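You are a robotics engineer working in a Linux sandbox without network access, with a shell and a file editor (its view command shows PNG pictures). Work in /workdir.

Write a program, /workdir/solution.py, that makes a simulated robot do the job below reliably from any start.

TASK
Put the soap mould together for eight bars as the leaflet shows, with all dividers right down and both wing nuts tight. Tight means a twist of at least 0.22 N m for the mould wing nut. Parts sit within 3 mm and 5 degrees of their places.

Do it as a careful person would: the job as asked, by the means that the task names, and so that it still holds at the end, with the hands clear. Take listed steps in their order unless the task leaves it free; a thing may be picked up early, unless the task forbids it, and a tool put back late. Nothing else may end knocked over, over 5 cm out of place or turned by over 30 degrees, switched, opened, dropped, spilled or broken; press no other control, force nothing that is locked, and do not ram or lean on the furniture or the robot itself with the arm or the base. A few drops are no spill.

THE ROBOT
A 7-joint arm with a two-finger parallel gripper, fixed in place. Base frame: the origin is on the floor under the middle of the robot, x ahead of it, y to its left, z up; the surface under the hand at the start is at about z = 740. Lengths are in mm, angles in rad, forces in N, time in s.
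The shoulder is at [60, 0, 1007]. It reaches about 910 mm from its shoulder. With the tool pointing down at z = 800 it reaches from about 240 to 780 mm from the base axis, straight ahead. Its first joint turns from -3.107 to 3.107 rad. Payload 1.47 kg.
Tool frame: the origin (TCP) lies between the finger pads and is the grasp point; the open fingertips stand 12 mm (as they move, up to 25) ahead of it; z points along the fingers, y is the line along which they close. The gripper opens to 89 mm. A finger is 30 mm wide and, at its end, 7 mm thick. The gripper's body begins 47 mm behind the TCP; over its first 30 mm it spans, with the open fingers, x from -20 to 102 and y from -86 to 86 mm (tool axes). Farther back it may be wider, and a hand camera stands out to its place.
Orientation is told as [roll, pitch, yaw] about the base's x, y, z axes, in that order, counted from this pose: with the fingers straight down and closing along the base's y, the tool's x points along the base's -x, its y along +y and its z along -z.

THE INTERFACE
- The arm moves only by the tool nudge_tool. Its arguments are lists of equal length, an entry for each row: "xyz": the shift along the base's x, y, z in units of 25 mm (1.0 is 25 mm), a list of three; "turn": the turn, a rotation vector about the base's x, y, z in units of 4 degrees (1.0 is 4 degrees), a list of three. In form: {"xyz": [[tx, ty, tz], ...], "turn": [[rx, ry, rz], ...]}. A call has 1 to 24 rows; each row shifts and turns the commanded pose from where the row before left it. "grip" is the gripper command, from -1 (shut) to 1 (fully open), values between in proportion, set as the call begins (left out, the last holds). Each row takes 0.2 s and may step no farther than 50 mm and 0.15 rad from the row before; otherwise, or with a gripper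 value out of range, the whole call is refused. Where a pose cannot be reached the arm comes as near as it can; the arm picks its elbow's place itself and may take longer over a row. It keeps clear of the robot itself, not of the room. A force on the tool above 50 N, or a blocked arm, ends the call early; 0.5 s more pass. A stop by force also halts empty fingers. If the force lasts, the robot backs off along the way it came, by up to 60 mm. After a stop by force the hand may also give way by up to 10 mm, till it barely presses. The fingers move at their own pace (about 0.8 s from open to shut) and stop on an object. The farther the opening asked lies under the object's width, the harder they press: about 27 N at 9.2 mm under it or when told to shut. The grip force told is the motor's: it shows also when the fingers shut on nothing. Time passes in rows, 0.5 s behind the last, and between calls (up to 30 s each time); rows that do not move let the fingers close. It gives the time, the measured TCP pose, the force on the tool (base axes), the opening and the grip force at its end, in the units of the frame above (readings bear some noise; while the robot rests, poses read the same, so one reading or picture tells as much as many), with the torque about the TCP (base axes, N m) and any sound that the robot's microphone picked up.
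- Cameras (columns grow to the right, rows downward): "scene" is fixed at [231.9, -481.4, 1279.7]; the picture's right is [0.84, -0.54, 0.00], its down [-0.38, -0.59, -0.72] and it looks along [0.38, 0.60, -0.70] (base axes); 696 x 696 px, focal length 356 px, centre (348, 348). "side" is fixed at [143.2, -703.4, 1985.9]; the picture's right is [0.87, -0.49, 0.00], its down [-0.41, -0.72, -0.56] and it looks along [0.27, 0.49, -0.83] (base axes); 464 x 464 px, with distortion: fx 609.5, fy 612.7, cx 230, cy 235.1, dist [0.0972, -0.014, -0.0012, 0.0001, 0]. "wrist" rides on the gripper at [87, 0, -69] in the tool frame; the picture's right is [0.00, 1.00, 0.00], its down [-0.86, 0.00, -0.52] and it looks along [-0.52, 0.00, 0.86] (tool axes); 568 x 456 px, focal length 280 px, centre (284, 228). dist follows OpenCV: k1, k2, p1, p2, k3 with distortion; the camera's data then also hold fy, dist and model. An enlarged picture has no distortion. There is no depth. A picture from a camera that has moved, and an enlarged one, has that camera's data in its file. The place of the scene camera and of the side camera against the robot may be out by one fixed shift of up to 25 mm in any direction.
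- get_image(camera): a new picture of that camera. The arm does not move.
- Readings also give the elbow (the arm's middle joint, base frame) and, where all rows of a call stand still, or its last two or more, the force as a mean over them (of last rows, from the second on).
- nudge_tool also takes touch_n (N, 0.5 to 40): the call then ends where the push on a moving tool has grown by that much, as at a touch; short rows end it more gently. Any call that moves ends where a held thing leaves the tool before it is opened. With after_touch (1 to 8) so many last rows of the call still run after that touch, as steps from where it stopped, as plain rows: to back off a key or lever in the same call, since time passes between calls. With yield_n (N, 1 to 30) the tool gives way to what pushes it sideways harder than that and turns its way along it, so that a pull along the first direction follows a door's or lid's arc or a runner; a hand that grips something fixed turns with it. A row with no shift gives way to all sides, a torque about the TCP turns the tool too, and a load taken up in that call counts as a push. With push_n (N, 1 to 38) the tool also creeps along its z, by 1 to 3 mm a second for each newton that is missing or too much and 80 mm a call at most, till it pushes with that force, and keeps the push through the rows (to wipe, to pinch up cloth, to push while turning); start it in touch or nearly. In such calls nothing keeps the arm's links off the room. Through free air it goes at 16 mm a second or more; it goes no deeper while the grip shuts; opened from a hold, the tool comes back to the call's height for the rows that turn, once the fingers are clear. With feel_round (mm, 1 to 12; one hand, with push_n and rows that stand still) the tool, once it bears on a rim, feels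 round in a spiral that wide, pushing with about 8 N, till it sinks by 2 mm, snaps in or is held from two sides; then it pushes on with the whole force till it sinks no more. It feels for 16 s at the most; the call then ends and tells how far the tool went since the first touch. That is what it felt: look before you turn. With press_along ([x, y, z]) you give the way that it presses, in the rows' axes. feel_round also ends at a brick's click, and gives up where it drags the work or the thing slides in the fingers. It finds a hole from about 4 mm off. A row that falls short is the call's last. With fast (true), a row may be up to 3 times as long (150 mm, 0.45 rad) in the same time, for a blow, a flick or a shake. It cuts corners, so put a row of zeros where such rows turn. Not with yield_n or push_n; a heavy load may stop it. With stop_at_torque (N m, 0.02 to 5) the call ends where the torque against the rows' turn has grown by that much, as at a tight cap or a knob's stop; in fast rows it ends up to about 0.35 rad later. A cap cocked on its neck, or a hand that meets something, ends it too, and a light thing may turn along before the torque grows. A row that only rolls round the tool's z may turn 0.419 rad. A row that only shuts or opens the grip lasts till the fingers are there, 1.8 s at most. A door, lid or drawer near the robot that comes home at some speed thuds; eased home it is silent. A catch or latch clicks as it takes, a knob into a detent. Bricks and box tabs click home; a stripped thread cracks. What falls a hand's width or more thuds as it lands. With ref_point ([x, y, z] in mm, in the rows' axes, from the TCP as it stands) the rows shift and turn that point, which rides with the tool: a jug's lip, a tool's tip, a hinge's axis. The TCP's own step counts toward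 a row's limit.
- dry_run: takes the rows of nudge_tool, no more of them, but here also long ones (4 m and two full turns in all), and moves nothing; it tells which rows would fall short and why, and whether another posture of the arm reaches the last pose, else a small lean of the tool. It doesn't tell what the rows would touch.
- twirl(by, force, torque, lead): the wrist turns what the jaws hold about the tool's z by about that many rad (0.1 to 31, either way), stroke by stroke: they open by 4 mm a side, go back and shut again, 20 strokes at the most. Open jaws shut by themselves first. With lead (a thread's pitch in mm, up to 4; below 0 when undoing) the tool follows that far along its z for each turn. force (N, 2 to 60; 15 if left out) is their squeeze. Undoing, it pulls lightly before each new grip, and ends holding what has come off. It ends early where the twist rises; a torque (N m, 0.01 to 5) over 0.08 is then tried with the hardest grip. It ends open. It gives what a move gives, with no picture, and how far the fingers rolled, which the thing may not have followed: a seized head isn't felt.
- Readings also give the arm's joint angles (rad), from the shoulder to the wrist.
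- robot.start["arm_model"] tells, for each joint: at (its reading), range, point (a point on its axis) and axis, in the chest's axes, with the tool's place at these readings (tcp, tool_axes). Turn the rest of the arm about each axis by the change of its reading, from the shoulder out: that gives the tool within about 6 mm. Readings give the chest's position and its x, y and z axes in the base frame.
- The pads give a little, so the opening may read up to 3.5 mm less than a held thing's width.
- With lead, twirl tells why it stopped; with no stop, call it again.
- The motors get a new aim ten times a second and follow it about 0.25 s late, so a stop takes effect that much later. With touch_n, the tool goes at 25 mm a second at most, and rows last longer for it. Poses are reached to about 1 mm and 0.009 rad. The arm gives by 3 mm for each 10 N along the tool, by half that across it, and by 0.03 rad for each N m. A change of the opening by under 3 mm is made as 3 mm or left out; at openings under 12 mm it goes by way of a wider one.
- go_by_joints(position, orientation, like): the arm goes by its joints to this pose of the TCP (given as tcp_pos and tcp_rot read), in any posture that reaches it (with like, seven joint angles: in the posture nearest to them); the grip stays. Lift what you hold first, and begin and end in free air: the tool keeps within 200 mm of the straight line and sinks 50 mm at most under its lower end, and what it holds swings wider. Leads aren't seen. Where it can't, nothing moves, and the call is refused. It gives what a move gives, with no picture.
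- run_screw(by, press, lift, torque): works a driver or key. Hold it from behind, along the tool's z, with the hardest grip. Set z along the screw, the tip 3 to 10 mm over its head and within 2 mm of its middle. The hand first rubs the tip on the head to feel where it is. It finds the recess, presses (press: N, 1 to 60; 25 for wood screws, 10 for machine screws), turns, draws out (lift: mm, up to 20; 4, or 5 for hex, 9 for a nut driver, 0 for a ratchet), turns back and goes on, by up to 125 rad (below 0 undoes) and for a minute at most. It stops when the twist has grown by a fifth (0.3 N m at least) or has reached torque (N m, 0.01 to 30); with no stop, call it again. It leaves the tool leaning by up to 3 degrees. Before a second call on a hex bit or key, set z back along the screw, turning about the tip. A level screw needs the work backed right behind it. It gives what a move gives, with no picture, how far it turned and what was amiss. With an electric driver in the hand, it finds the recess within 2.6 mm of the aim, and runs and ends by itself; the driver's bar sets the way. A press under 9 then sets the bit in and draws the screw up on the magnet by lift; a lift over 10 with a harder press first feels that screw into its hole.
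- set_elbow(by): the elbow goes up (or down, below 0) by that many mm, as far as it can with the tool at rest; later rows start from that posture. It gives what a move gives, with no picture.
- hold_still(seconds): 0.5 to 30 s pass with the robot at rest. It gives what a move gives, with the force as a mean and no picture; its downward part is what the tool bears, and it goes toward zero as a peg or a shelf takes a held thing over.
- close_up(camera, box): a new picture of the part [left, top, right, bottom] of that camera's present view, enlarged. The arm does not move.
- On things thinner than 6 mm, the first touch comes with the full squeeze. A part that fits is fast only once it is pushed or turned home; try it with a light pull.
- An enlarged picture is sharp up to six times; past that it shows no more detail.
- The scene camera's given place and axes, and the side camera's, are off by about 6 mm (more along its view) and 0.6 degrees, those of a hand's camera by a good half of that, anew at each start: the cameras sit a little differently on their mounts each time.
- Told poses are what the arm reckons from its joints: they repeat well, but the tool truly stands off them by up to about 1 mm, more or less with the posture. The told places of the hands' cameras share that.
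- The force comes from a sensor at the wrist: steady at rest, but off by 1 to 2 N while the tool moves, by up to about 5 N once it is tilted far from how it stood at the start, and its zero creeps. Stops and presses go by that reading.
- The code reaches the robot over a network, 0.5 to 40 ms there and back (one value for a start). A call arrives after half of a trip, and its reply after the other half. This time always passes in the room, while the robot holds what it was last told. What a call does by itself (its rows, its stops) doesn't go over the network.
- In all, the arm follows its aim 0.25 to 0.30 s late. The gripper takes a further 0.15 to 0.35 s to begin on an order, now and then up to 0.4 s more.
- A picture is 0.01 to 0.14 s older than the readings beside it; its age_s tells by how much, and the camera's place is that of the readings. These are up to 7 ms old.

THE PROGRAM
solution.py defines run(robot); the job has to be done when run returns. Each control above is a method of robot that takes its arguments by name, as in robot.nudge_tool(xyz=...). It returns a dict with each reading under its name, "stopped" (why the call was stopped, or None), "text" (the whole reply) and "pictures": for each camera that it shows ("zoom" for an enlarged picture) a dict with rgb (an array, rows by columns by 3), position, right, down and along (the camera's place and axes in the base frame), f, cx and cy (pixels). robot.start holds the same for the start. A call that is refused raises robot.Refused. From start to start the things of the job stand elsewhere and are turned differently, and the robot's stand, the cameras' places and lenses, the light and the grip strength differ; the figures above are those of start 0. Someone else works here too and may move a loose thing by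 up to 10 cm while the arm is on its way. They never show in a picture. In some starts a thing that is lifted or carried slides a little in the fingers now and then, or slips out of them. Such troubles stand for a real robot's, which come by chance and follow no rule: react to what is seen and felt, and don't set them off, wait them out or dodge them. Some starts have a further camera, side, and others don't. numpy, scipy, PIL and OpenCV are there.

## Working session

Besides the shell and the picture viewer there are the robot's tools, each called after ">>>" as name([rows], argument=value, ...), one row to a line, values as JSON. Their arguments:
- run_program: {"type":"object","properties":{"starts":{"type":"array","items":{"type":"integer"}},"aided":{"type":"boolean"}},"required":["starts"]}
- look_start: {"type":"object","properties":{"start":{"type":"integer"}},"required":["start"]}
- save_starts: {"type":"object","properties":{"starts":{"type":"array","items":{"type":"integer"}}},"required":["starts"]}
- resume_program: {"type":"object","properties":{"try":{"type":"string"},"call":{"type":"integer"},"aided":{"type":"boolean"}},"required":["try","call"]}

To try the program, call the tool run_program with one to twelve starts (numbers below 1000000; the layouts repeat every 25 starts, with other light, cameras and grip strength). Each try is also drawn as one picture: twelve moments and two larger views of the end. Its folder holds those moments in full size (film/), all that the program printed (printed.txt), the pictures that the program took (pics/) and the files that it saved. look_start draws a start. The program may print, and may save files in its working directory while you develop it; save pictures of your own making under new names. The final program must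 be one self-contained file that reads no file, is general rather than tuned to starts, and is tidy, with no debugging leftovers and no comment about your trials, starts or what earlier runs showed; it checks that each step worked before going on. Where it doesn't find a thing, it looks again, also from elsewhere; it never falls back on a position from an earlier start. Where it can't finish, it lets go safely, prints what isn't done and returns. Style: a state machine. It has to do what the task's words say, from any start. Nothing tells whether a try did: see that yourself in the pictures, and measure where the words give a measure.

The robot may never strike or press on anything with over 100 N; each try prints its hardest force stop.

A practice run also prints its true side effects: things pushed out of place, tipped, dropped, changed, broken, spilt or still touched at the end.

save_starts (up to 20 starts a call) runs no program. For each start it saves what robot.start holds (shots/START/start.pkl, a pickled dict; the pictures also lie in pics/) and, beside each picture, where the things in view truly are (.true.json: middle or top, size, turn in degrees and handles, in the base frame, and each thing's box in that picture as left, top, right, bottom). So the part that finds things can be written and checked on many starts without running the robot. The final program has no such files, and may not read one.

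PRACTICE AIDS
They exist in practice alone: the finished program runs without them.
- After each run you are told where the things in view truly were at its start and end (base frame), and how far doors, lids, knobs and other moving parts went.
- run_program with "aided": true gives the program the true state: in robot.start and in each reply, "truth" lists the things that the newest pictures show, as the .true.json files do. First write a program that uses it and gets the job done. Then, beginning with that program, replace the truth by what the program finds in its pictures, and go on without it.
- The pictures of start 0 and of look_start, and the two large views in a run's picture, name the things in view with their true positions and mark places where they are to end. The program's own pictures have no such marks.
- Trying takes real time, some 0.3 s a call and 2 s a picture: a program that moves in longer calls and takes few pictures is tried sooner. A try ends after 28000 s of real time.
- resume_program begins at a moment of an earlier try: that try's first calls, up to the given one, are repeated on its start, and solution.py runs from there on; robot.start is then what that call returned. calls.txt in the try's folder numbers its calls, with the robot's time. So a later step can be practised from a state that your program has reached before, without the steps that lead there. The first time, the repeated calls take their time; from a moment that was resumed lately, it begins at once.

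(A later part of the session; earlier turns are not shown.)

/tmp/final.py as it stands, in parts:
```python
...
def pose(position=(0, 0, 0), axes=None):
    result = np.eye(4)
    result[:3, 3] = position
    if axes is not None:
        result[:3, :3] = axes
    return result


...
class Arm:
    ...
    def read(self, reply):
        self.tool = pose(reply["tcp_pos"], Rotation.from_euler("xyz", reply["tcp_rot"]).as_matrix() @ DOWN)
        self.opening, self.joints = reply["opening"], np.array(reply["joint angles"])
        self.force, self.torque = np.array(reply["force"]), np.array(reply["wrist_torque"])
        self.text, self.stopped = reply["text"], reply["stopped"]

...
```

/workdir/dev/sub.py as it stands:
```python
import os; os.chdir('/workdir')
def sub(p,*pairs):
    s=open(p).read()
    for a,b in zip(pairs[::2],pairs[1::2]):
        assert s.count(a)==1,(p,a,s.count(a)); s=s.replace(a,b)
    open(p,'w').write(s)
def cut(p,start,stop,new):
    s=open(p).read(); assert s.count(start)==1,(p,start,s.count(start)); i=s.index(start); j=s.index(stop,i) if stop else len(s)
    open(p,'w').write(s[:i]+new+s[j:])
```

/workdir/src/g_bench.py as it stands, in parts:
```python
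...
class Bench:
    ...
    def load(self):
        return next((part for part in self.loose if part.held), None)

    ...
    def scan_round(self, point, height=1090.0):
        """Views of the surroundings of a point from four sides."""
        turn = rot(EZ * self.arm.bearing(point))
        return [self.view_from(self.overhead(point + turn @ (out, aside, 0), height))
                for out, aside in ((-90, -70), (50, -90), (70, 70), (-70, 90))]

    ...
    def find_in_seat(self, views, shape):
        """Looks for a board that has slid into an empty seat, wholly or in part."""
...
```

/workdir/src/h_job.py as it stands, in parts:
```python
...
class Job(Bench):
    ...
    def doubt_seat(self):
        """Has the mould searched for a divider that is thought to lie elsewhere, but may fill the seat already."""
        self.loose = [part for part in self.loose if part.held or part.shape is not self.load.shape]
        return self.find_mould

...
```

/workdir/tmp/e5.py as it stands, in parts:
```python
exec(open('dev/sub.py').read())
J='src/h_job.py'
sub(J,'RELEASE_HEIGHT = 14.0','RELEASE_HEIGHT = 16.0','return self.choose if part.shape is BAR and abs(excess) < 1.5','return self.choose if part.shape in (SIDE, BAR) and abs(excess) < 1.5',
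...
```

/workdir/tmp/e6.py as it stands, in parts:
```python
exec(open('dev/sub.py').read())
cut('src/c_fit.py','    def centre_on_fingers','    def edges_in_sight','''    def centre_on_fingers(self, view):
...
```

```bash
cd /workdir; W=170 ./lg runs/052_start166 | awk '/== find_mould/{f=1} f' | grep -v -E '^ (rect|fit)' | grep -v -E 'best.* (CB|LS|SE)' | head -150 | cut -c1-130 | grep -E '^(==|!!)|best|grip'
```

```text
== find_mould #487
!! Setback: the mould does not look as it did
 best v[77, 79, 82, 84] CD 285/303 e12 [508.94 0.86 811.26 | -0.03 0.23 -34.04] d[508.94 0.86 811.26 0.04 0.24 -34.04]
 best v[77, 79, 82, 84] CD 12/262 e0 [480.58 -43.17 809.49 | -0.00 0.25 -34.15] d[480.58 -43.17 809.49 0.07 0.25 -34.16]
 best v[77, 79, 82, 84] CD 35/242 e3 [450.12 -87.41 858.01 | 0.00 -0.89 -34.20] d[450.12 -87.41 858.01 -0.26 -0.86 -34.2]
 best v[77, 79, 82, 84] CD 90/223 e15 [534.17 -380.46 780.55 | -91.08 1.37 -179.07] d[0.27 1.8 -49.42 -179.93 0.48 -0.51]
 best v[77, 79, 82, 84] CD 11/40 e11 [592.36 -345.70 817.25 | -79.33 52.11 -70.33] d[-0.06 0.54 -52.01 -179.66 0.24 -0.95]
 best v[77, 79, 82, 84] CD 31/34 e31 [534.94 -325.69 850.11 | -105.85 -58.99 109.21] d[0.02 0.96 -47.64 179.87 0.45 1.05]
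 best v[77, 79, 82, 84] CD 14/46 e14 [521.06 -336.98 830.58 | 112.62 54.75 -73.29] d[0.12 1.14 -1.19 0.71 -0.35 -0.32]
 best v[77, 79, 82, 84] CD 149/153 e6 [533.19 -365.33 801.08 | 0.99 -0.78 0.45] d[-0.62 -1.56 0.28 -0.16 0.36 -0.21]
 best v[77, 79, 82, 84] CD 146/151 e6 [531.17 -357.79 811.58 | 1.01 0.73 -0.65] d[-0.16 -1.69 -1.1 -0.14 0.34 -0.01]
 best v[77, 79, 82, 84] CD 143/150 e6 [529.10 -349.91 822.55 | 0.98 1.60 -1.31] d[-0.17 -2.39 -2.44 -0.17 0.64 0.31]
 best v[77, 79, 82, 84] CD 145/150 e9 [530.01 -355.78 814.72 | -9.74 18.40 -166.91] d[1.34 1.32 -0.59 -0.06 -0.42 -0.67]
 best v[77, 79, 82, 84] CD 150/150 e9 [530.77 -359.05 810.05 | 34.19 15.23 -169.26] d[0.42 0.77 0.65 -0.01 -1.54 0.28]
 best v[77, 79, 82, 84] CD 151/151 e9 [531.42 -362.02 805.87 | -9.68 14.27 -169.98] d[1.19 0.65 -0.43 0.17 -0.41 0.13]
 best v[77, 79, 82, 84] CD 31/34 e31 [527.21 -303.44 829.45 | 97.97 88.85 -81.92] d[-0.6 -0.19 -2.44 0.91 -0.24 0.]
 best v[77, 79, 82, 84] CD 31/34 e31 [573.55 -295.21 838.22 | 148.78 88.41 147.90] d[-0.94 0.07 2.47 1.02 0.29 0.04]
 best v[77, 79, 82, 84] CD 31/34 e31 [578.69 -312.34 816.23 | -138.70 88.40 -139.50] d[-0.2 -0.2 0.07 -0.09 0.06 0.09]
 best v[77, 79, 82, 84] CD 56/246 e31 [564.14 -273.38 831.19 | 139.11 52.12 111.70] d[-1.29 1.49 -2.12 0.54 0.1 -1.44]
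 best v[77, 79, 82, 84] CD 31/34 e31 [515.49 -298.23 826.81 | -4.48 66.73 158.34] d[-1.29 -0.52 -1.13 0.56 0.21 0.12]
 best v[77, 79, 82, 84] CD 31/34 e31 [516.02 -346.17 814.06 | 54.70 56.17 -133.67] d[-1.78 -0.1 -1.67 -0.1 -0.27 0.02]
 best v[77, 79, 82, 84] CD 150/150 e9 [530.99 -359.40 809.56 | 34.05 14.56 -169.76] d[-0.02 0.03 -0.63 0 -0.83 -0.03]
== find_rest #513
== lay_down #513
 #522 n1 grip=-0.46 p 362.4 448.5 794.9 F 0.3 -0.5 0.0 M 0.06 0.03 0.00 o24.1 e 0.5 1.1 -0.3
== search #523
 #524 n1 grip=1.0 p 361.9 448.5 849.5 F 0.4 -0.4 -0.2 M 0.05 0.04 0.00 o88.7 e 0.0 1.1 -0.7
 best v[87, 88, 89, 90] CD 0/0 e0 [530.99 -359.40 809.56 | 34.05 14.56 -169.76] d[0. 0 0. 0 0. 0.]
 best v[87, 88, 89, 90] CD 0/0 e0 [480.50 -43.69 810.37 | -0.00 -0.12 -34.33] d[480.5 -43.69 810.37 -0.04 -0.12 -34.33]
 best v[87, 88, 89, 90] CD 0/0 e0 [451.18 -86.63 810.37 | -0.00 -0.12 -34.33] d[451.18 -86.63 810.37 -0.04 -0.12 -34.33]
 best v[87, 88, 89, 90] CD 496/496 e168 [414.82 435.38 741.52 | -89.18 0.04 -124.41] d[0.4 0.02 -50.13 -178.05 0.17 -0.03]
 best v[87, 88, 89, 90] CD 260/496 e0 [388.06 484.76 740.77 | -90.82 -0.23 55.62] d[0. -1.74 -50.04 178.05 -1.18 -0.65]
 best v[87, 88, 89, 90] CD 259/496 e0 [358.85 442.11 740.58 | 90.95 0.05 -124.43] d[-0.22 -1.75 -0.16 1.44 0 -0.16]
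 best v[87, 88, 89, 90] CD 496/496 e168 [414.83 435.38 741.28 | 89.53 -0.03 55.60] d[0.19 2.08 -0.53 -5.89 -0.65 0.4]
 best v[87, 88, 89, 90] CD 311/684 e78 [405.55 440.88 772.80 | -49.88 0.26 -124.41] d[-0.75 -1.63 -50.29 176.92 0.11 0.85]
 best v[87, 88, 89, 90] CD 260/496 e0 [388.08 484.80 741.06 | -90.22 -0.09 55.61] d[0. -2.94 -0.32 -0.19 -10.32 179.5]
 best v[87, 88, 89, 90] CD 75/352 e3 [386.66 446.50 813.37 | -1.16 -0.22 55.62] d[0.88 0.19 1.77 0.52 0.01 -178.3]
 best v[87, 88, 89, 90] CD 54/352 e6 [382.03 451.52 792.41 | -1.10 1.08 -125.79] d[0.92 -1.69 -3.39 0.05 -0.06 -0.31]
 best v[87, 88, 89, 90] CD 80/352 e6 [397.01 444.48 790.93 | 1.20 -1.05 55.54] d[0.73 -2.1 -3.72 0.06 0.1 0.44]
 best v[87, 88, 89, 90] CD 68/605 e13 [388.90 440.40 798.57 | -34.12 21.76 46.40] d[-0.85 -0.2 0.82 0.36 0.27 -0.14]
 best v[87, 88, 89, 90] CD 61/352 e8 [389.36 440.75 798.53 | 3.97 20.39 47.06] d[0.58 0.65 0.19 0.01 0.01 -0.22]
 best v[87, 88, 89, 90] CD 61/392 e10 [389.58 455.28 804.44 | 32.80 52.47 76.09] d[-0.22 0.34 -2.78 -1.17 0.16 179.78]
 best v[87, 88, 89, 90] CD 30/312 e24 [410.86 411.62 785.48 | 127.49 54.74 -8.24] d[0.2 -0.29 -49.19 178.95 -0.36 0.52]
 best v[87, 88, 89, 90] CD 24/106 e24 [435.15 458.24 800.68 | -31.56 60.97 13.35] d[0.29 0.3 -0.29 -1.67 0.34 -0.07]
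 best v[87, 88, 89, 90] CD 26/350 e11 [432.21 438.79 801.91 | -118.97 59.40 -24.12] d[-2.55 0.42 -1.5 -0.23 -0.67 1.15]
 best v[87, 88, 89, 90] CD 496/496 e168 [414.82 435.38 741.60 | -89.04 0.04 -124.41] d[0. -0.08 0 0.15 0 0.]
== choose #540
== approach #540 CD c2.7 seat
 #541 n1 grip=-0.59 p 234.1 404.7 981.4 F 0.4 -0.4 0.0 M 0.05 0.04 0.03 o18.3 e 0.0 0.7 0.0
 best v[91] CD 88/88 e6 [531.66 -359.04 811.10 | -33.74 -13.81 8.95] d[1.09 -0.54 1.21 0 1.31 -0.62]
== take #546
 #549 n1 grip=-1.0 p 509.8 -358.2 802.9 F -1.3 6.7 2.0 M 0.52 -0.06 -0.24 o11.9 e 1.3 5.4 -1.0
!! Setback: the fingers have not closed on the cross divider
== recover #549
 #552 n1 grip=-0.55 p 509.7 -358.2 802.8 F 0.1 -0.6 0.2 M 0.09 0.00 0.01 o20.0 e 1.2 5.4 -0.1
== search #553
 #554 n1 grip=1.0 p 500.1 -333.8 848.2 F 0.2 -0.6 -0.2 M 0.05 0.01 -0.01 o88.7 e -0.4 0.4 -0.5
 best v[92, 93, 94, 95] CD 127/580 e11 [532.53 -361.52 810.83 | -32.73 -15.09 6.34] d[0.4 -1.94 -1.75 0.35 0.32 -2.81]
 best v[92, 93, 94, 95] CD 0/0 e0 [414.83 435.38 742.00 | -90.00 0.00 -124.41] d[0. 0 0. 0 0. 0.]
 best v[92, 93, 94, 95] CD 9/35 e0 [481.43 -42.67 844.18 | -0.02 -1.59 -34.03] d[481.43 -42.67 844.18 -0.49 -1.53 -34.03]
 best v[92, 93, 94, 95] CD 3/11 e0 [452.02 -85.73 860.33 | -0.02 -0.53 -34.24] d[452.02 -85.73 860.33 -0.18 -0.51 -34.25]
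 best v[92, 93, 94, 95] CD 348/352 e21 [535.29 -367.45 796.09 | -0.54 -0.01 179.97] d[-0.42 0.25 -1.6 0.61 0.24 0.09]
 best v[92, 93, 94, 95] CD 297/352 e0 [517.84 -367.44 796.38 | -0.77 0.25 179.98] d[0.02 -0.3 -0.51 0.37 -0.9 0.28]
 best v[92, 93, 94, 95] CD 275/350 e2 [508.29 -367.41 796.55 | 0.76 -0.01 -0.05] d[-1.4 0.58 -2.62 -1.77 0.61 -179.71]
 best v[92, 93, 94, 95] CD 317/633 e18 [535.74 -367.36 795.46 | -33.41 0.48 0.05] d[0.3 0.05 -0.82 0.96 -0.7 0.33]
 best v[92, 93, 94, 95] CD 288/634 e6 [529.65 -367.58 795.74 | -32.04 -0.29 179.91] d[0.96 0.31 -0.92 1.02 1.1 1.03]
 best v[92, 93, 94, 95] CD 291/614 e10 [518.27 -367.42 796.33 | 33.59 -1.24 -179.88] d[4.72 0.28 -0.64 -0.82 2.48 -2.3]
 best v[92, 93, 94, 95] CD 20/28 e20 [734.95 -114.18 807.93 | -64.99 88.52 31.40] d[-0.77 0.04 1.15 1.09 -0.24 -0.2]
 best v[92, 93, 94, 95] CD 23/26 e23 [722.26 -170.13 824.65 | 121.13 88.34 37.49] d[-0.5 -0.23 -1.24 0.03 -0.29 0.27]
 best v[92, 93, 94, 95] CD 22/24 e22 [704.86 -127.74 834.78 | 152.74 88.10 -114.04] d[-0.55 -0.24 -50.93 179.69 0.44 0.86]
 best v[92, 93, 94, 95] CD 33/209 e28 [666.33 -187.96 854.62 | -0.19 -62.61 17.70] d[-0.05 0.66 -50.32 0.31 179.9 -0.7]
 best v[92, 93, 94, 95] CD 26/28 e26 [744.61 -129.31 808.23 | 129.07 54.81 140.40] d[0.8 0.62 -0.16 -0.78 0.05 -0.23]
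 best v[92, 93, 94, 95] CD 30/189 e28 [715.96 -144.94 827.40 | 142.97 54.03 154.92] d[1.6 -0.04 -0.08 0.25 -0.39 -0.45]
 best v[92, 93, 94, 95] CD 348/352 e21 [535.27 -367.45 796.05 | -0.00 0.01 179.97] d[0.02 0 -0.03 0.53 0.02 0.]
== choose #567
== approach #567 CD c0.0 seat
 #568 n1 grip=-0.59 p 477.0 -227.1 981.8 F 0.4 -0.5 0.0 M 0.07 0.04 0.01 o17.7 e 0.2 -0.1 0.4
 best v[96] CD 88/88 e6 [535.24 -367.15 796.04 | 0.00 -0.06 0.00] d[-0.03 0.3 -0.02 0 -0.05 0.03]
== take #571
 #574 n1 grip=-1.0 p 512.2 -368.4 793.0 F 0.0 -3.2 0.1 M -0.02 0.03 -0.01 o4.1 e -1.0 -1.2 0.5
== carry #575
== touch_off #584
== enter #591
```

```bash
cd /workdir; W=150 ./lg runs/052_start166 | awk '/== enter #591/{f=1} f' | grep -v -E '^ (rect|fit|best)' | grep -B9 -A3 'left the fingers'; W=150 ./lg runs/052_start166 | awk '/== enter #591/{f=1} f' | grep -E '^(==|!!)' | tr '\n' ';' | cut -c1-2500
```

```text
 #741 n14 p 752.3 -233.4 878.6 F 0.9 -0.5 -0.1 M 0.07 0.12 -0.01 o37.7 e -0.7 -0.2 -0.9
 #742 n3 p 753.6 -233.1 829.7 F 0.7 -0.4 -0.4 M 0.05 0.08 -0.01 o37.7 e 0.6 0.1 0.5
== take #743
 #744 n2 p 755.6 -235.4 810.6 F 0.5 -0.4 -0.2 M 0.05 0.05 0.00 o37.7 e -0.0 -0.6 0.2
 #745 n9 touch=5 p 760.3 -239.5 775.2 F 0.6 -0.6 -0.2 M 0.08 0.07 0.00 o37.7 e -0.6 0.1 0.1
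 #746 n1 grip=-1.0 p 760.4 -239.4 775.6 F 0.2 -0.4 1.7 M 0.08 0.12 -0.01 o25.2 e -0.5 0.2 0.5
 #747 n5 touch=15 p 760.3 -240.0 799.7 F 0.1 -0.6 -1.7 M 0.08 -0.01 0.00 o25.2 e -0.6 -0.4 -0.4
== carry #747
 #748 n10 p 747.6 -234.9 912.4 F 0.6 -0.4 -0.1 M 0.06 0.08 0.00 o0.0 stopped in row 4: the held thing left the tool; the commanded pose is now the mea
!! Setback: the part has left the fingers
== recover #748
 #749 h secon=0.5 p 747.4 -235.1 912.7 F 0.6 -0.5 -0.3 M 0.07 0.07 0.00 o0.0 
 #750 n1 p 747.4 -235.1 912.5 F 0.5 -0.5 -0.2 M 0.06 0.06 0.00 o0.0 e -0.2 -0.2 -0.2
--
 #952 n7 touch=5 p 484.2 -481.3 768.0 F 0.6 -0.6 -0.1 M 0.09 0.07 -0.01 o44.1 e -0.1 -0.3 -0.3
 #953 n1 p 484.1 -481.1 767.1 F 0.5 -0.6 0.0 M 0.08 0.07 -0.01 o44.1 e -0.2 -0.1 -0.2
 #954 n9 touch=3 p 484.0 -480.9 764.5 F 0.4 -0.3 0.3 M 0.07 0.06 0.00 o44.1 TOUCH8: e -0.3 0.1 0.0
 #955 n1 p 484.1 -481.0 765.6 F 0.5 -0.3 0.0 M 0.04 0.07 -0.01 o44.1 e -0.2 0.0 -0.1
 #956 n1 grip=-1.0 p 484.0 -481.0 765.6 F 0.6 -0.3 -0.2 M 0.05 0.09 -0.01 o33.9 e -0.3 0.0 -0.1
 #957 n5 touch=15 p 484.2 -480.9 795.7 F 0.5 -0.4 -0.5 M 0.06 0.06 -0.01 o33.9 e -0.1 0.1 0.0
 nut fit [158] 0.95 [-22.05 -0.05 20.16 | -92.64 -0.17 -89.92] held
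== put_nut_down #958
 #959 n22 p 384.3 -443.0 848.4 F 0.7 -0.2 0.0 M 0.04 0.06 0.02 o0.0 stopped in row 16: the held thing left the tool; the commanded pose is now the mea
!! Setback: the part has left the fingers
== recover #959
 #960 h secon=0.5 p 384.3 -442.5 848.0 F 0.7 -0.4 -0.2 M 0.05 0.06 0.03 o0.0 
 #961 n1 p 384.3 -442.5 848.0 F 0.6 -0.3 -0.2 M 0.05 0.05 0.02 o0.0 e 0.0 0.5 0.0
== enter #591;== sink #599;== press_home #604;== choose #615;== approach #615 CD c12.0 [547.83 -441.09 802.48 | -90.00 59.30 89.95];== take #620;== put_down #624;== inspect #643;== choose #650;== approach #650 CD c5.3 seat;== take #656;== carry #660;== touch_off #678;== enter #685;== sink #693;== press_home #698;== choose #709;== approach #709 CB c1.3 seat;== take #714;== carry #718;== thread_bar #729;== sink #733;== choose #739;== approach #739 CB c3.3 seat;== take #743;== carry #747;!! Setback: the part has left the fingers;== recover #748;== search #752;== choose #766;== approach #766 CB c6.7 seat;== take #770;== carry #774;== thread_bar #782;== sink #786;== choose #792;== study_nut #792;== take_nut #800;== put_nut_down #812;== choose #819;== study_nut #819;== take_nut #826;== carry_nut #835;== start_nut #844;== screw #847;== tighten #902;== choose #941;== study_nut #941;== take_nut #948;== put_nut_down #958;!! Setback: the part has left the fingers;== recover #959;== search #963;== choose #980;== study_nut #980;== take_nut #989;== put_nut_down #1003;== choose #1010;== study_nut #1010;== take_nut #1017;== carry_nut #1028;== start_nut #1049;== screw #1052;== tighten #1107;== choose #1117;== finish #1117;!! The mould is together.;
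```

```bash
cd /workdir; cat > /tmp/e.py <<'E'
exec(open('dev/sub.py').read())
sub('src/h_job.py',
'''        """Has the mould searched for a divider that is thought to lie elsewhere, but may fill the seat already."""
        self.loose = [part for part in self.loose if part.held or part.shape is not self.load.shape]
''','''        """Looks whether a divider that is thought to lie elsewhere fills the seat already."""
        shape = self.load.shape
        if self.find_in_seat(self.scan_round(self.base.pose[:3, 3], 1130), shape):
            self.loose = [part for part in self.loose if part.held or part.shape is not shape]
''')
E
python3 /tmp/e.py; awk 'length>120' src/*.py; sed -i 's/^SEED=1/SEED=2/' dev/x16.py; ./mk dev/x16.py
```

```text
(no output)
```

>>> run_program(starts=[175,177,179,181,183,185])

```text
start 175: the program ran to its end; ended at 2325 s after 1536 calls; force stops 0; side effects: none; picture: runs/053_start175/film.png
truly, at the start (base frame, mm): soap mould base middle [529.0, 79.0, 786.0], turned -11.0 degrees; long mould side middle [409.0, 455.0, 772.0], turned -46.0 degrees; long mould side middle [627.0, 248.0, 768.0], turned 178.0 degrees; short mould end middle [535.0, -137.0, 771.0], turned -180.0 degrees; short mould end middle [535.0, -313.0, 771.0], turned 0.0 degrees; long divider middle [535.0, 382.0, 771.0], turned -90.0 degrees; cross divider middle [535.0, -181.0, 771.0], turned 0.0 degrees; cross divider middle [535.0, -225.0, 771.0], turned 0.0 degrees; cross divider middle [535.0, -269.0, 771.0], turned 0.0 degrees; teal clamp bar middle [742.0, 292.0, 750.0], turned -3.0 degrees; teal clamp bar middle [740.0, -289.0, 750.0], turned 76.0 degrees; mould wing nut middle [533.0, -462.0, 748.0], turned 54.0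 degrees; mould wing nut middle [550.0, -377.0, 748.0], turned -15.0 degrees
truly, at the end (base frame, mm): soap mould base middle [529.0, 79.0, 786.0], turned -11.0 degrees; long mould side middle [517.0, 13.0, 783.0], turned -11.0 degrees; long mould side middle [542.0, 145.0, 783.0], turned 169.0 degrees; short mould end middle [423.0, 100.0, 786.0], turned -101.0 degrees; short mould end middle [636.0, 59.0, 786.0], turned 79.0 degrees; long divider middle [529.0, 79.0, 786.0], turned -11.0 degrees; cross divider middle [478.0, 89.0, 786.0], turned 79.0 degrees; cross divider middle [580.0, 70.0, 786.0], turned -101.0 degrees; cross divider middle [529.0, 79.0, 786.0], turned 79.0 degrees; teal clamp bar middle [650.0, 57.0, 813.0], turned -101.0 degrees; teal clamp bar middle [409.0, 102.0, 813.0], turned -101.0 degrees; mould wing nut middle [409.0, 102.0, 832.0], turned -103.0 degrees; mould wing nut middle [649.0, 57.0, 832.0], turned -124.0 degrees
Setback: the part has left the fingers
Setback: the part has left the fingers
Setback: not to be found: short end
Setback: the part has left the fingers
Setback: the long divider has to be gripped anew
Setback: the long divider has to be gripped anew
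Setback: the long divider has to be gripped anew
Setback: the mould does not look as it did
Setback: the long divider has to be gripped anew
Setback: the part has left the fingers
Setback: the part has left the fingers
Setback: the part has left the fingers
Setback: the part has left the fingers
Setback: the part has left the fingers
Setback: the part has left the fingers
Setback: the part has left the fingers
Setback: the part has left the fingers
Setback: the part has left the fingers
Setback: the part has left the fingers
The mould is together.

start 177: the program ran to its end; ended at 1277 s after 831 calls; force stops 0; side effects: none; picture: runs/053_start177/film.png
truly, at the start (base frame, mm): soap mould base middle [586.0, 31.0, 786.0], turned -87.0 degrees; long mould side middle [485.0, 332.0, 774.0], turned -90.0 degrees; long mould side middle [354.0, 214.0, 768.0], turned -118.0 degrees; short mould end middle [535.0, -187.0, 771.0], turned -180.0 degrees; short mould end middle [535.0, -363.0, 771.0], turned 0.0 degrees; long divider middle [535.0, 332.0, 771.0], turned -90.0 degrees; cross divider middle [535.0, -231.0, 771.0], turned 0.0 degrees; cross divider middle [535.0, -275.0, 771.0], turned 0.0 degrees; cross divider middle [535.0, -319.0, 771.0], turned 0.0 degrees; teal clamp bar middle [780.0, 247.0, 750.0], turned 19.0 degrees; teal clamp bar middle [672.0, -227.0, 750.0], turned -84.0 degrees; mould wing nut middle [395.0, -509.0, 748.0], turned -56.0 degrees; mould wing nut middle [600.0, -423.0, 748.0], turned -49.0 degrees
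truly, at the end (base frame, mm): soap mould base middle [586.0, 31.0, 786.0], turned -87.0 degrees; long mould side middle [654.0, 34.0, 783.0], turned 93.0 degrees; long mould side middle [520.0, 27.0, 783.0], turned -87.0 degrees; short mould end middle [582.0, 138.0, 786.0], turned -177.0 degrees; short mould end middle [592.0, -78.0, 786.0], turned 3.0 degrees; long divider middle [587.0, 30.0, 786.0], turned -87.0 degrees; cross divider middle [587.0, 30.0, 786.0], turned 3.0 degrees; cross divider middle [590.0, -22.0, 786.0], turned 3.0 degrees; cross divider middle [585.0, 83.0, 786.0], turned 3.0 degrees; teal clamp bar middle [592.0, -90.0, 813.0], turned 3.0 degrees; teal clamp bar middle [581.0, 153.0, 813.0], turned 3.0 degrees; mould wing nut middle [592.0, -91.0, 832.0], turned -129.0 degrees; mould wing nut middle [580.0, 153.0, 832.0], turned 81.0 degrees; soap mould leaflet middle [848.0, -90.0, 873.0], turned -78.0 degrees
Setback: the fingers met something beside the clamp bar
Setback: the part has left the fingers
Setback: the part has left the fingers
The mould is together.

start 179: the program ran to its end; ended at 1445 s after 1012 calls; force stops 0; side effects: none; picture: runs/053_start179/film.png
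truly, at the start (base frame, mm): soap mould base middle [566.0, 24.0, 786.0], turned -175.0 degrees; long mould side middle [298.0, 240.0, 768.0], turned 73.0 degrees; long mould side middle [585.0, 282.0, 774.0], turned 90.0 degrees; short mould end middle [535.0, -237.0, 771.0], turned -180.0 degrees; short mould end middle [535.0, -413.0, 771.0], turned 0.0 degrees; long divider middle [535.0, 282.0, 771.0], turned -90.0 degrees; cross divider middle [535.0, -281.0, 771.0], turned 0.0 degrees; cross divider middle [535.0, -325.0, 771.0], turned 0.0 degrees; cross divider middle [535.0, -369.0, 771.0], turned 0.0 degrees; teal clamp bar middle [723.0, 340.0, 750.0], turned -34.0 degrees; teal clamp bar middle [735.0, -334.0, 750.0], turned 106.0 degrees; mould wing nut middle [439.0, -454.0, 748.0], turned -69.0 degrees; mould wing nut middle [514.0, -486.0, 748.0], turned -3.0 degrees
truly, at the end (base frame, mm): soap mould base middle [566.0, 24.0, 786.0], turned -175.0 degrees; long mould side middle [572.0, -43.0, 783.0], turned -175.0 degrees; long mould side middle [593.0, 290.0, 771.0], turned 101.0 degrees; short mould end middle [535.0, -237.0, 771.0], turned -180.0 degrees; short mould end middle [535.0, -413.0, 771.0], turned 0.0 degrees; long divider middle [535.0, 282.0, 771.0], turned -90.0 degrees; cross divider middle [535.0, -281.0, 771.0], turned 0.0 degrees; cross divider middle [535.0, -325.0, 771.0], turned 0.0 degrees; cross divider middle [535.0, -369.0, 771.0], turned 0.0 degrees; teal clamp bar middle [723.0, 340.0, 750.0], turned -34.0 degrees; teal clamp bar middle [735.0, -334.0, 750.0], turned 106.0 degrees; mould wing nut middle [439.0, -454.0, 748.0], turned -69.0 degrees; mould wing nut middle [514.0, -486.0, 748.0], turned -3.0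 degrees; soap mould leaflet middle [883.0, -14.0, 873.0], turned -91.0 degrees
Setback: the part has left the fingers
Setback: the part has left the fingers
Setback: the long side has to be gripped anew
Setback: a long side is not where it was
Setback: a long side has no room round it for the fingers
Not done: a long side, a short end, a short end, the long divider, a cross divider, a cross divider, a cross divider, a clamp bar, a clamp bar, a wing nut, a wing nut

start 181: the program ran to its end; ended at 1997 s after 1239 calls; force stops 0; side effects: none; picture: runs/053_start181/film.png
truly, at the start (base frame, mm): soap mould base middle [546.0, 3.0, 786.0], turned 89.0 degrees; long mould side middle [286.0, 143.0, 768.0], turned -67.0 degrees; long mould side middle [585.0, 332.0, 774.0], turned 90.0 degrees; short mould end middle [535.0, -187.0, 771.0], turned -180.0 degrees; short mould end middle [535.0, -363.0, 771.0], turned 0.0 degrees; long divider middle [535.0, 332.0, 771.0], turned -90.0 degrees; cross divider middle [535.0, -231.0, 771.0], turned 0.0 degrees; cross divider middle [535.0, -275.0, 771.0], turned 0.0 degrees; cross divider middle [535.0, -319.0, 771.0], turned 0.0 degrees; teal clamp bar middle [671.0, 317.0, 750.0], turned -74.0 degrees; teal clamp bar middle [695.0, -182.0, 750.0], turned 103.0 degrees; mould wing nut middle [441.0, -416.0, 748.0], turned 148.0 degrees; mould wing nut middle [583.0, -479.0, 748.0], turned -19.0 degrees
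truly, at the end (base frame, mm): soap mould base middle [545.0, 3.0, 786.0], turned 89.0 degrees; long mould side middle [478.0, 4.0, 783.0], turned -91.0 degrees; long mould side middle [612.0, 2.0, 783.0], turned 89.0 degrees; short mould end middle [548.0, 111.0, 786.0], turned 179.0 degrees; short mould end middle [544.0, -105.0, 786.0], turned -1.0 degrees; long divider middle [547.0, 3.0, 786.0], turned -91.0 degrees; cross divider middle [547.0, 55.0, 786.0], turned -1.0 degrees; cross divider middle [546.0, 3.0, 786.0], turned -1.0 degrees; cross divider middle [545.0, -49.0, 786.0], turned -1.0 degrees; teal clamp bar middle [542.0, -119.0, 813.0], turned 179.0 degrees; teal clamp bar middle [548.0, 126.0, 821.0], turned 179.0 degrees; mould wing nut middle [543.0, -119.0, 832.0], turned -139.0 degrees; mould wing nut middle [547.0, 125.0, 832.0], turned 77.0 degrees; soap mould leaflet middle [890.0, 112.0, 873.0], turned -100.0 degrees
Setback: the part has left the fingers
Setback: the part has left the fingers
Setback: not to be found: clamp bar
Setback: a clamp bar has no room round it for the fingers
Setback: a clamp bar has no room round it for the fingers
Setback: a clamp bar has no room round it for the fingers
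Setback: a clamp bar has no room round it for the fingers
Setback: a clamp bar has no room round it for the fingers
Setback: a wing nut is not where it was
Setback: the part has left the fingers
The mould is together.

start 183: the program ran to its end; ended at 2208 s after 1495 calls; force stops 0; side effects: none; picture: runs/053_start183/film.png
truly, at the start (base frame, mm): soap mould base middle [484.0, 200.0, 786.0], turned -167.0 degrees; long mould side middle [402.0, 368.0, 768.0], turned -175.0 degrees; long mould side middle [585.0, 532.0, 774.0], turned 90.0 degrees; short mould end middle [535.0, 13.0, 771.0], turned -180.0 degrees; short mould end middle [535.0, -163.0, 771.0], turned 0.0 degrees; long divider middle [535.0, 532.0, 771.0], turned -90.0 degrees; cross divider middle [535.0, -31.0, 771.0], turned 0.0 degrees; cross divider middle [535.0, -75.0, 771.0], turned 0.0 degrees; cross divider middle [535.0, -119.0, 771.0], turned 0.0 degrees; teal clamp bar middle [740.0, 408.0, 750.0], turned 56.0 degrees; teal clamp bar middle [664.0, -96.0, 750.0], turned 73.0 degrees; mould wing nut middle [319.0, -240.0, 748.0], turned -46.0 degrees; mould wing nut middle [731.0, -261.0, 748.0], turned -88.0 degrees
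truly, at the end (base frame, mm): soap mould base middle [483.0, 200.0, 786.0], turned -167.0 degrees; long mould side middle [468.0, 265.0, 783.0], turned -167.0 degrees; long mould side middle [499.0, 135.0, 783.0], turned 13.0 degrees; short mould end middle [378.0, 175.0, 786.0], turned -77.0 degrees; short mould end middle [589.0, 225.0, 786.0], turned 103.0 degrees; long divider middle [484.0, 200.0, 786.0], turned 13.0 degrees; cross divider middle [433.0, 188.0, 786.0], turned -76.0 degrees; cross divider middle [483.0, 200.0, 786.0], turned 103.0 degrees; cross divider middle [535.0, 212.0, 786.0], turned -77.0 degrees; teal clamp bar middle [365.0, 172.0, 813.0], turned 103.0 degrees; teal clamp bar middle [602.0, 228.0, 813.0], turned 103.0 degrees; mould wing nut middle [602.0, 228.0, 832.0], turned -97.0 degrees; mould wing nut middle [365.0, 171.0, 832.0], turned 86.0 degrees
Setback: the part has left the fingers
Setback: the part has left the fingers
Setback: the part has left the fingers
Setback: the part has left the fingers
Setback: the fingers have not closed on the cross divider
Setback: the fingers have not closed on the cross divider
Setback: the fingers have not closed on the cross divider
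Setback: the fingers have not closed on the cross divider
Setback: the fingers met something beside the cross divider
Setback: the fingers have not closed on the cross divider
Setback: the fingers have not closed on the cross divider
Setback: the fingers have not closed on the cross divider
Setback: the fingers have not closed on the cross divider
Setback: the fingers have not closed on the cross divider
Setback: the fingers have not closed on the cross divider
Setback: the fingers have not closed on the cross divider
Setback: the fingers have not closed on the cross divider
Setback: the fingers have not closed on the cross divider
Setback: the fingers have not closed on the cross divider
Setback: the fingers have not closed on the cross divider
Setback: the fingers have not closed on the cross divider
Setback: the fingers have not closed on the cross divider
Setback: the fingers met something beside the clamp bar
Setback: the part has left the fingers
The mould is together.

start 185: the program ran to its end; ended at 1642 s after 1089 calls; force stops 0; side effects: mould nut0 on the floor; picture: runs/053_start185/film.png
truly, at the start (base frame, mm): soap mould base middle [457.0, 117.0, 786.0], turned -168.0 degrees; long mould side middle [392.0, 412.0, 768.0], turned -55.0 degrees; long mould side middle [585.0, 432.0, 774.0], turned 90.0 degrees; short mould end middle [535.0, -87.0, 771.0], turned -180.0 degrees; short mould end middle [535.0, -263.0, 771.0], turned 0.0 degrees; long divider middle [535.0, 432.0, 771.0], turned -90.0 degrees; cross divider middle [535.0, -131.0, 771.0], turned 0.0 degrees; cross divider middle [535.0, -175.0, 771.0], turned 0.0 degrees; cross divider middle [535.0, -219.0, 771.0], turned 0.0 degrees; teal clamp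 bar middle [756.0, 399.0, 750.0], turned -139.0 degrees; teal clamp bar middle [711.0, -161.0, 750.0], turned 2.0 degrees; mould wing nut middle [503.0, -363.0, 748.0], turned 96.0 degrees; mould wing nut middle [684.0, -255.0, 748.0], turned 130.0 degrees
truly, at the end (base frame, mm): soap mould base middle [456.0, 117.0, 786.0], turned -169.0 degrees; long mould side middle [443.0, 183.0, 783.0], turned -168.0 degrees; long mould side middle [470.0, 52.0, 783.0], turned 11.0 degrees; short mould end middle [350.0, 96.0, 786.0], turned -79.0 degrees; short mould end middle [562.0, 139.0, 786.0], turned 101.0 degrees; long divider middle [457.0, 117.0, 786.0], turned -169.0 degrees; cross divider middle [405.0, 107.0, 786.0], turned 101.0 degrees; cross divider middle [508.0, 127.0, 786.0], turned 101.0 degrees; cross divider middle [457.0, 117.0, 786.0], turned 101.0 degrees; teal clamp bar middle [338.0, 93.0, 813.0], turned -78.0 degrees; teal clamp bar middle [576.0, 142.0, 813.0], turned 102.0 degrees; mould wing nut middle [80.0, -787.0, 9.0], turned -93.0 degrees; mould wing nut middle [337.0, 93.0, 832.0], turned -105.0 degrees
Setback: the part has left the fingers
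Setback: the part has left the fingers
Setback: the part has left the fingers
Setback: the part has left the fingers
Setback: the part has left the fingers
Setback: not to be found: wing nut
Setback: not to be found: wing nut
Setback: not to be found: wing nut
Setback: not to be found: wing nut
Not done: a wing nut
```

```bash
cd /workdir; W=150 ./lg runs/053_start181 | awk '/DROP CB/{f=1} f' | grep -E '^(==|!!|DROP)|CB' | grep -v -E ' 0/0|^ rect| B [0-9]' | awk '{ if ($1=="best") { split($0,a,"CB "); split(a[2],b,"[/ ]"); if (b[1]/b[2]>0.6 && b[2]>45) print } else print }' | cut -c1-140 | head -130
```

```text
DROP CB at [648.92 111.16 895.65 | 0.40 -0.16 169.83] in base [108.37 -101.45 125.79]
!! Setback: the part has left the fingers
== recover #437
== search #441
 best v[76, 77, 78, 79] CB 525/544 e65 [669.88 316.73 759.93 | 0.68 0.26 106.25] d[-0.14 0.05 -0.12 0.49 0.22 -0.17]
 best v[76, 77, 78, 79] CB 521/538 e91 [640.29 184.74 739.10 | -179.91 -0.15 -20.84] d[0.69 -12.83 -13.34 91.23 1.34 0.72]
 best v[76, 77, 78, 79] CB 355/575 e0 [670.82 172.87 752.21 | 0.19 -0.44 -20.88] d[0. 0.25 -12.36 -88.68 0.41 -0.7]
 best v[76, 77, 78, 79] CB 405/570 e15 [657.10 178.09 752.18 | 0.21 -0.31 -20.87] d[0.07 0.23 -12.91 -88.64 1.16 0.11]
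 best v[76, 77, 78, 79] CB 521/538 e91 [640.34 184.81 738.93 | -179.71 -0.24 -20.86] d[0.12 -8.28 -11.06 90.23 -0.8 -1.69]
 best v[76, 77, 78, 79] CB 519/538 e89 [640.33 184.90 739.34 | 179.06 0.02 159.19] d[-1.36 -6.65 -28.52 152. 0.22 -7.84]
 best v[76, 77, 78, 79] CB 405/570 e14 [657.16 178.11 751.99 | -2.35 0.33 159.12] d[0.01 4.26 -8.76 -84.45 -0.08 2.12]
 best v[76, 77, 78, 79] CB 521/538 e91 [640.31 184.76 739.02 | -179.87 -0.22 -20.85] d[0.36 1.94 -20.96 -178.74 0.45 1.45]
 best v[76, 77, 78, 79] CB 398/555 e13 [624.42 190.56 751.90 | 0.25 -0.08 -20.80] d[2.59 2.72 -8. 1.4 -1.22 -0.66]
 best v[76, 77, 78, 79] CB 520/538 e90 [640.25 184.59 738.87 | -179.15 0.19 159.15] d[1.99 -3.01 -16.86 173.71 0 1.25]
 best v[76, 77, 78, 79] CB 522/538 e92 [640.20 184.60 739.23 | -179.54 0.17 159.15] d[0.4 -15.69 -20.85 146.08 1.71 -0.84]
 best v[76, 77, 78, 79] CB 390/545 e14 [657.77 177.70 739.15 | 178.42 -0.31 -20.86] d[0.45 3.51 -16.53 -173.65 -0.94 -0.53]
 best v[76, 77, 78, 79] CB 521/538 e91 [640.33 184.79 738.99 | 179.79 0.20 159.15] d[-0.01 0.21 -0.12 -1.06 -0.01 0.]
== choose #454
== approach #454 CB c0.0 seat
 best v[80] CB 144/144 e20 [670.97 316.74 759.92 | -0.18 0.18 -73.60] d[0.44 1.01 -0.12 0.01 0.22 -0.01]
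== take #458
== carry #462
 fit v[81] CB* 103/113 e17 d[-0.03 -0.08 0.13 0 -0.13 -0.02]
 fit v[82] CB* 94/113 e13 d[-0.19 -0.14 0.74 0 -0.56 -0.02]
 fit v[83] CB* 97/113 e16 d[-0.22 -0.14 -0.22 -0.01 -0.46 -0.03]
 fit v[84] CB* 96/113 e16 d[-0.23 -0.08 -0.19 0 -0.74 -0.06]
== thread_bar #472
== sink #476
== choose #482
== approach #482 CB c12.2 [350.47 -275.08 826.00 | 48.00 -90.00 0.00]
 best v[87] CB 127/138 e17 [639.94 184.96 739.01 | 179.79 0.21 159.19] d[0.43 0.02 -0.03 0 -0.01 -0.04]
== take #486
== put_down #490
 fit v[88] CB* 76/85 e7 d[-0.46 0.02 -0.18 0 -0.08 0.03]
 fit v[89] CB* 76/87 e7 d[-0.4 0.03 0.18 0.01 -0.95 0.02]
 fit v[90] CB* 86/93 e17 d[-0.45 0.02 -0.07 0 0.56 0.]
DROP CB at [344.09 -44.59 882.01 | -179.97 -42.63 -168.55] in base [-51.02 193.37 128.11]
!! Setback: the part has left the fingers
== recover #498
== search #502
 best v[91, 92, 93, 94] CB 477/498 e67 [267.50 -22.24 756.30 | 0.20 2.96 177.92] d[4.39 4.3 -7.99 -88.57 0.21 -3.67]
 best v[91, 92, 93, 94] CB 280/452 e0 [304.99 -23.64 758.54 | 0.28 -3.06 -2.06] d[0 6.51 -11.33 -90.91 -2.56 0.49]
 best v[91, 92, 93, 94] CB 473/498 e65 [267.39 -22.23 756.29 | 0.99 -3.00 -2.09] d[-0.41 6.99 -10.47 -95.82 -1.04 -1.57]
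 best v[91, 92, 93, 94] CB 309/462 e26 [271.81 -22.46 746.41 | 179.31 -6.76 -2.19] d[-0.01 -12.54 0.34 60.51 -5.84 -2.88]
 best v[91, 92, 93, 94] CB 478/498 e67 [267.44 -22.20 756.20 | -0.38 -2.97 -2.09] d[-1. 1.3 -3.79 -1.02 -1.84 -1.37]
 best v[91, 92, 93, 94] CB 286/457 e0 [303.04 -23.54 758.32 | 0.28 3.01 177.94] d[0 -0.64 -1.67 -0.83 1.85 -0.87]
 best v[91, 92, 93, 94] CB 473/497 e67 [267.72 -22.33 756.69 | -0.27 -2.99 -2.09] d[-9.83 -0.53 -14.35 -1.4 -1.84 0.48]
 best v[91, 92, 93, 94] CB 484/500 e68 [267.40 -22.12 755.93 | 2.08 2.97 177.90] d[-0.19 -1. -0.57 -4.77 1.95 -0.93]
 best v[91, 92, 93, 94] CB 465/497 e66 [267.63 -22.36 756.68 | -1.74 3.00 177.90] d[8.06 -3.31 -7.28 -22.5 -3.68 -0.93]
 best v[95, 96, 97, 98, 99, 100, 101] CB 282/326 e34 [267.36 -21.52 755.04 | -2.17 -2.84 -2.19] d[-4.77 3.12 -10.41 -93.33 -1.86 0.82]
 best v[95, 96, 97, 98, 99, 100, 101] CB 210/323 e0 [249.89 -20.87 754.12 | 3.18 2.34 177.89] d[-0.02 2.13 -9. -87.95 2.64 -2.81]
 best v[95, 96, 97, 98, 99, 100, 101] CB 281/328 e34 [267.08 -21.49 754.57 | 4.65 3.03 177.80] d[4.83 5.43 -9.39 -89.49 0.32 0.23]
 best v[95, 96, 97, 98, 99, 100, 101] CB 282/327 e34 [267.24 -21.50 754.78 | 3.35 2.88 177.80] d[5.04 -0.6 -5.11 2.19 1.74 0.32]
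 best v[95, 96, 97, 98, 99, 100, 101] CB 209/323 e0 [248.83 -20.80 753.80 | -3.39 -2.72 -2.14] d[0.01 0.33 -6.2 -2.23 -1.61 0.13]
 best v[95, 96, 97, 98, 99, 100, 101] CB 283/329 e34 [266.83 -21.51 754.11 | -6.89 -2.98 -2.17] d[-1.73 0.76 -2.22 2.49 -1.8 0.68]
 best v[102, 103, 104, 105, 106, 107, 108] CB 364/397 e45 [267.91 -22.28 756.00 | 1.55 -2.92 -2.16] d[-6.55 4.07 -11.13 -88.95 -1.91 1.53]
 best v[102, 103, 104, 105, 106, 107, 108] CB 362/397 e45 [267.83 -22.29 755.89 | -1.69 2.92 177.84] d[2.91 -1.33 -4.08 -0.55 1.77 0.31]
 best v[102, 103, 104, 105, 106, 107, 108] CB 270/397 e0 [248.89 -21.37 742.68 | -179.10 -2.93 -2.13] d[0. 2.13 -17.35 -177.86 0.3 -6.33]
 best v[102, 103, 104, 105, 106, 107, 108] CB 365/397 e45 [267.71 -22.28 755.75 | 1.49 -2.94 -2.16] d[0.87 0.9 -1.11 0.85 -1.24 0.68]
!! Setback: not to be found: clamp bar
== choose #570
== search #570
 best v[113, 114, 115, 116, 117, 118, 119] CB 288/328 e34 [267.76 -21.68 754.92 | 2.46 2.80 177.76] d[4.55 2.94 -9.9 -86.4 2.45 -1.3]
 best v[113, 114, 115, 116, 117, 118, 119] CB 214/323 e0 [252.76 -21.10 754.58 | 2.26 2.16 177.84] d[-0.05 2.54 -8.46 -86.56 1.47 -3.67]
 best v[113, 114, 115, 116, 117, 118, 119] CB 288/328 e34 [267.58 -21.69 754.50 | -3.03 -2.82 -2.22] d[-5.56 7.34 -10.05 -92.98 -0.59 1.23]
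 best v[113, 114, 115, 116, 117, 118, 119] CB 288/328 e34 [267.63 -21.69 754.70 | -2.50 -2.79 -2.24] d[-1.82 0.38 -5.29 -3.64 -2.22 0.15]
 best v[113, 114, 115, 116, 117, 118, 119] CB 213/322 e0 [252.10 -21.07 754.17 | 3.47 2.25 177.82] d[-0.03 -0.4 -5.82 2.32 3.39 -0.22]
 best v[113, 114, 115, 116, 117, 118, 119] CB 289/331 e34 [267.27 -21.69 753.95 | 9.84 2.71 177.93] d[2.4 -0.68 -1.89 -5.77 1.71 -0.55]
 best v[120, 121, 122, 123, 124, 125, 126] CB 363/397 e45 [267.50 -22.33 755.97 | -1.78 3.05 177.86] d[6.12 3.95 -9.94 -92.95 1.96 -1.04]
 best v[120, 121, 122, 123, 124, 125, 126] CB 359/397 e45 [267.46 -22.34 755.91 | 2.28 -3.07 -2.14] d[-5.37 0.6 -4. 1.1 -1.95 -0.68]
 best v[120, 121, 122, 123, 124, 125, 126] CB 265/393 e0 [249.56 -21.31 742.68 | 178.55 3.15 177.90] d[0.18 -1.56 -17.34 178.82 0.6 -6.69]
 best v[120, 121, 122, 123, 124, 125, 126] CB 283/363 e25 [272.08 -22.14 744.29 | 178.68 3.55 177.90] d[-2.29 0.68 -28.51 179.77 1.21 -3.75]
 best v[120, 121, 122, 123, 124, 125, 126] CB 362/397 e45 [267.39 -22.36 755.70 | 2.92 -3.03 -2.16] d[0.59 0.47 -0.34 -0.62 -1.25 0.14]
 best v[120, 121, 122, 123, 124, 125, 126] CB 282/360 e25 [272.03 -22.16 744.00 | 178.73 3.62 177.91] d[0.07 -0.03 0.29 0.05 -0.07 -0.01]
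== choose #633
== approach #633 CB c8.2 [350.47 -275.08 826.00 | 132.00 90.00 0.00]
 best v[127] CB 90/126 e4 [269.59 -21.71 744.61 | 178.88 2.48 177.86] d[2.41 0.38 -0.75 0.15 1.14 0.07]
 best v[127] CB 101/128 e13 [280.01 -22.22 744.17 | 179.44 2.34 177.85] d[-10.4 -0.14 0.89 0.56 0.14 0.01]
== choose #637
== approach #637 CB c5.4 [392.72 511.30 826.00 | -146.00 90.00 0.00]
 best v[128] CB 104/134 e7 [282.43 -22.57 742.29 | 179.39 3.42 177.90] d[-2.35 -0.28 1.98 -0.05 -1.08 -0.06]
 best v[128] CB 110/134 e13 [273.45 -22.29 739.94 | 179.48 4.47 177.92] d[9.11 -0.07 1.81 0.09 -1.05 -0.03]
== take #642
== put_down #646
 fit v[129] CB* 14/97 e11 d[-1.1 0 2.22 0 -0.17 -0.]
 fit v[130] CB* 51/110 e7 d[0.69 0.05 -0.79 0.01 -0.11 0.02]
 fit v[131] CB* 18/39 e18 d[0.93 0 -0.87 0 -1.54 -0.]
 fit v[132] CB* 15/39 e15 d[0.44 0 0.11 0 -0.66 0.01]
 fit v[133] CB* 15/39 e15 d[-0.41 0 0.91 0 -0.01 -0.01]
 fit v[134] CB* 14/39 e14 d[0.84 0 -0.48 0 -0.87 0.]
== inspect #663
 best v[135, 136] CB 56/65 e56 [388.71 513.18 825.52 | -168.10 89.34 -22.15] d[0.48 0.69 4.37 0.05 0.65 -0.14]
== choose #672
== approach #672 CB c6.7 [401.01 505.71 760.00 | 0.00 0.00 101.00]
== take #676
== put_down #680
 fit v[139] CB* 68/89 e10 d[1.38 0.01 -1.19 0 0.51 -0.02]
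 fit v[140] CB* 75/96 e10 d[0.75 0.04 -1.5 0 -0.42 -0.02]
 fit v[141] CB* 77/96 e10 d[0.68 0.07 -1.86 0 -0.98 -0.05]
 fit v[142] CB* 76/96 e10 d[0.55 0.04 -1.56 0 -0.73 -0.05]
== inspect #695
 best v[143, 144] CB 218/271 e15 [401.28 504.52 748.71 | 11.81 -0.06 100.59] d[-1.22 -0.04 -11.29 11.81 -0.1 -0.41]
== choose #703
== slide #703
!! Setback: a clamp bar has no room round it for the fingers
== inspect #711
 best v[145, 146] CB 211/271 e17 [382.90 483.81 751.61 | -3.16 -0.04 99.19] d[0.73 0.24 2.91 -14.97 -0.09 -1.4]
== choose #719
== slide #719
!! Setback: a clamp bar has no room round it for the fingers
== inspect #726
 best v[147, 148] CB 206/268 e11 [366.90 461.05 749.39 | 10.21 0.05 94.73] d[-0.76 -1.67 -2.31 13.36 -0.18 -4.46]
== choose #734
== slide #734
!! Setback: a clamp bar has no room round it for the fingers
== inspect #741
 best v[149, 150] CB 210/267 e16 [348.29 439.11 752.10 | -4.13 -0.18 93.69] d[0.32 1.15 2.55 -14.34 -0.28 -1.03]
== choose #749
== slide #749
!! Setback: a clamp bar has no room round it for the fingers
== inspect #756
 best v[151, 152] CB 212/260 e19 [331.25 415.75 751.95 | -5.46 0.08 91.49] d[-1.39 -0.26 -0.16 -1.33 0.44 -2.17]
== choose #763
== approach #763 CB c12.1 [357.16 -267.65 760.00 | 0.00 0.00 -132.00]
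 best v[153] CB 118/134 e7 [332.27 416.43 755.88 | 5.76 -1.05 -88.60] d[-0.65 1.41 3.81 0.29 -0.97 0.01]
 best v[153] CB 124/134 e6 [332.11 417.01 751.61 | 6.47 -0.41 -88.61] d[-0.66 -0.58 -4.22 0.72 0.63 -0.08]
== take #767
== put_down #771
 fit v[154] CB* 22/63 e13 d[0.95 -0.02 0.46 0 -0.1 0.01]
 fit v[155] CB* 26/63 e13 d[1.12 -0.01 0.37 0 -0.25 0.01]
```

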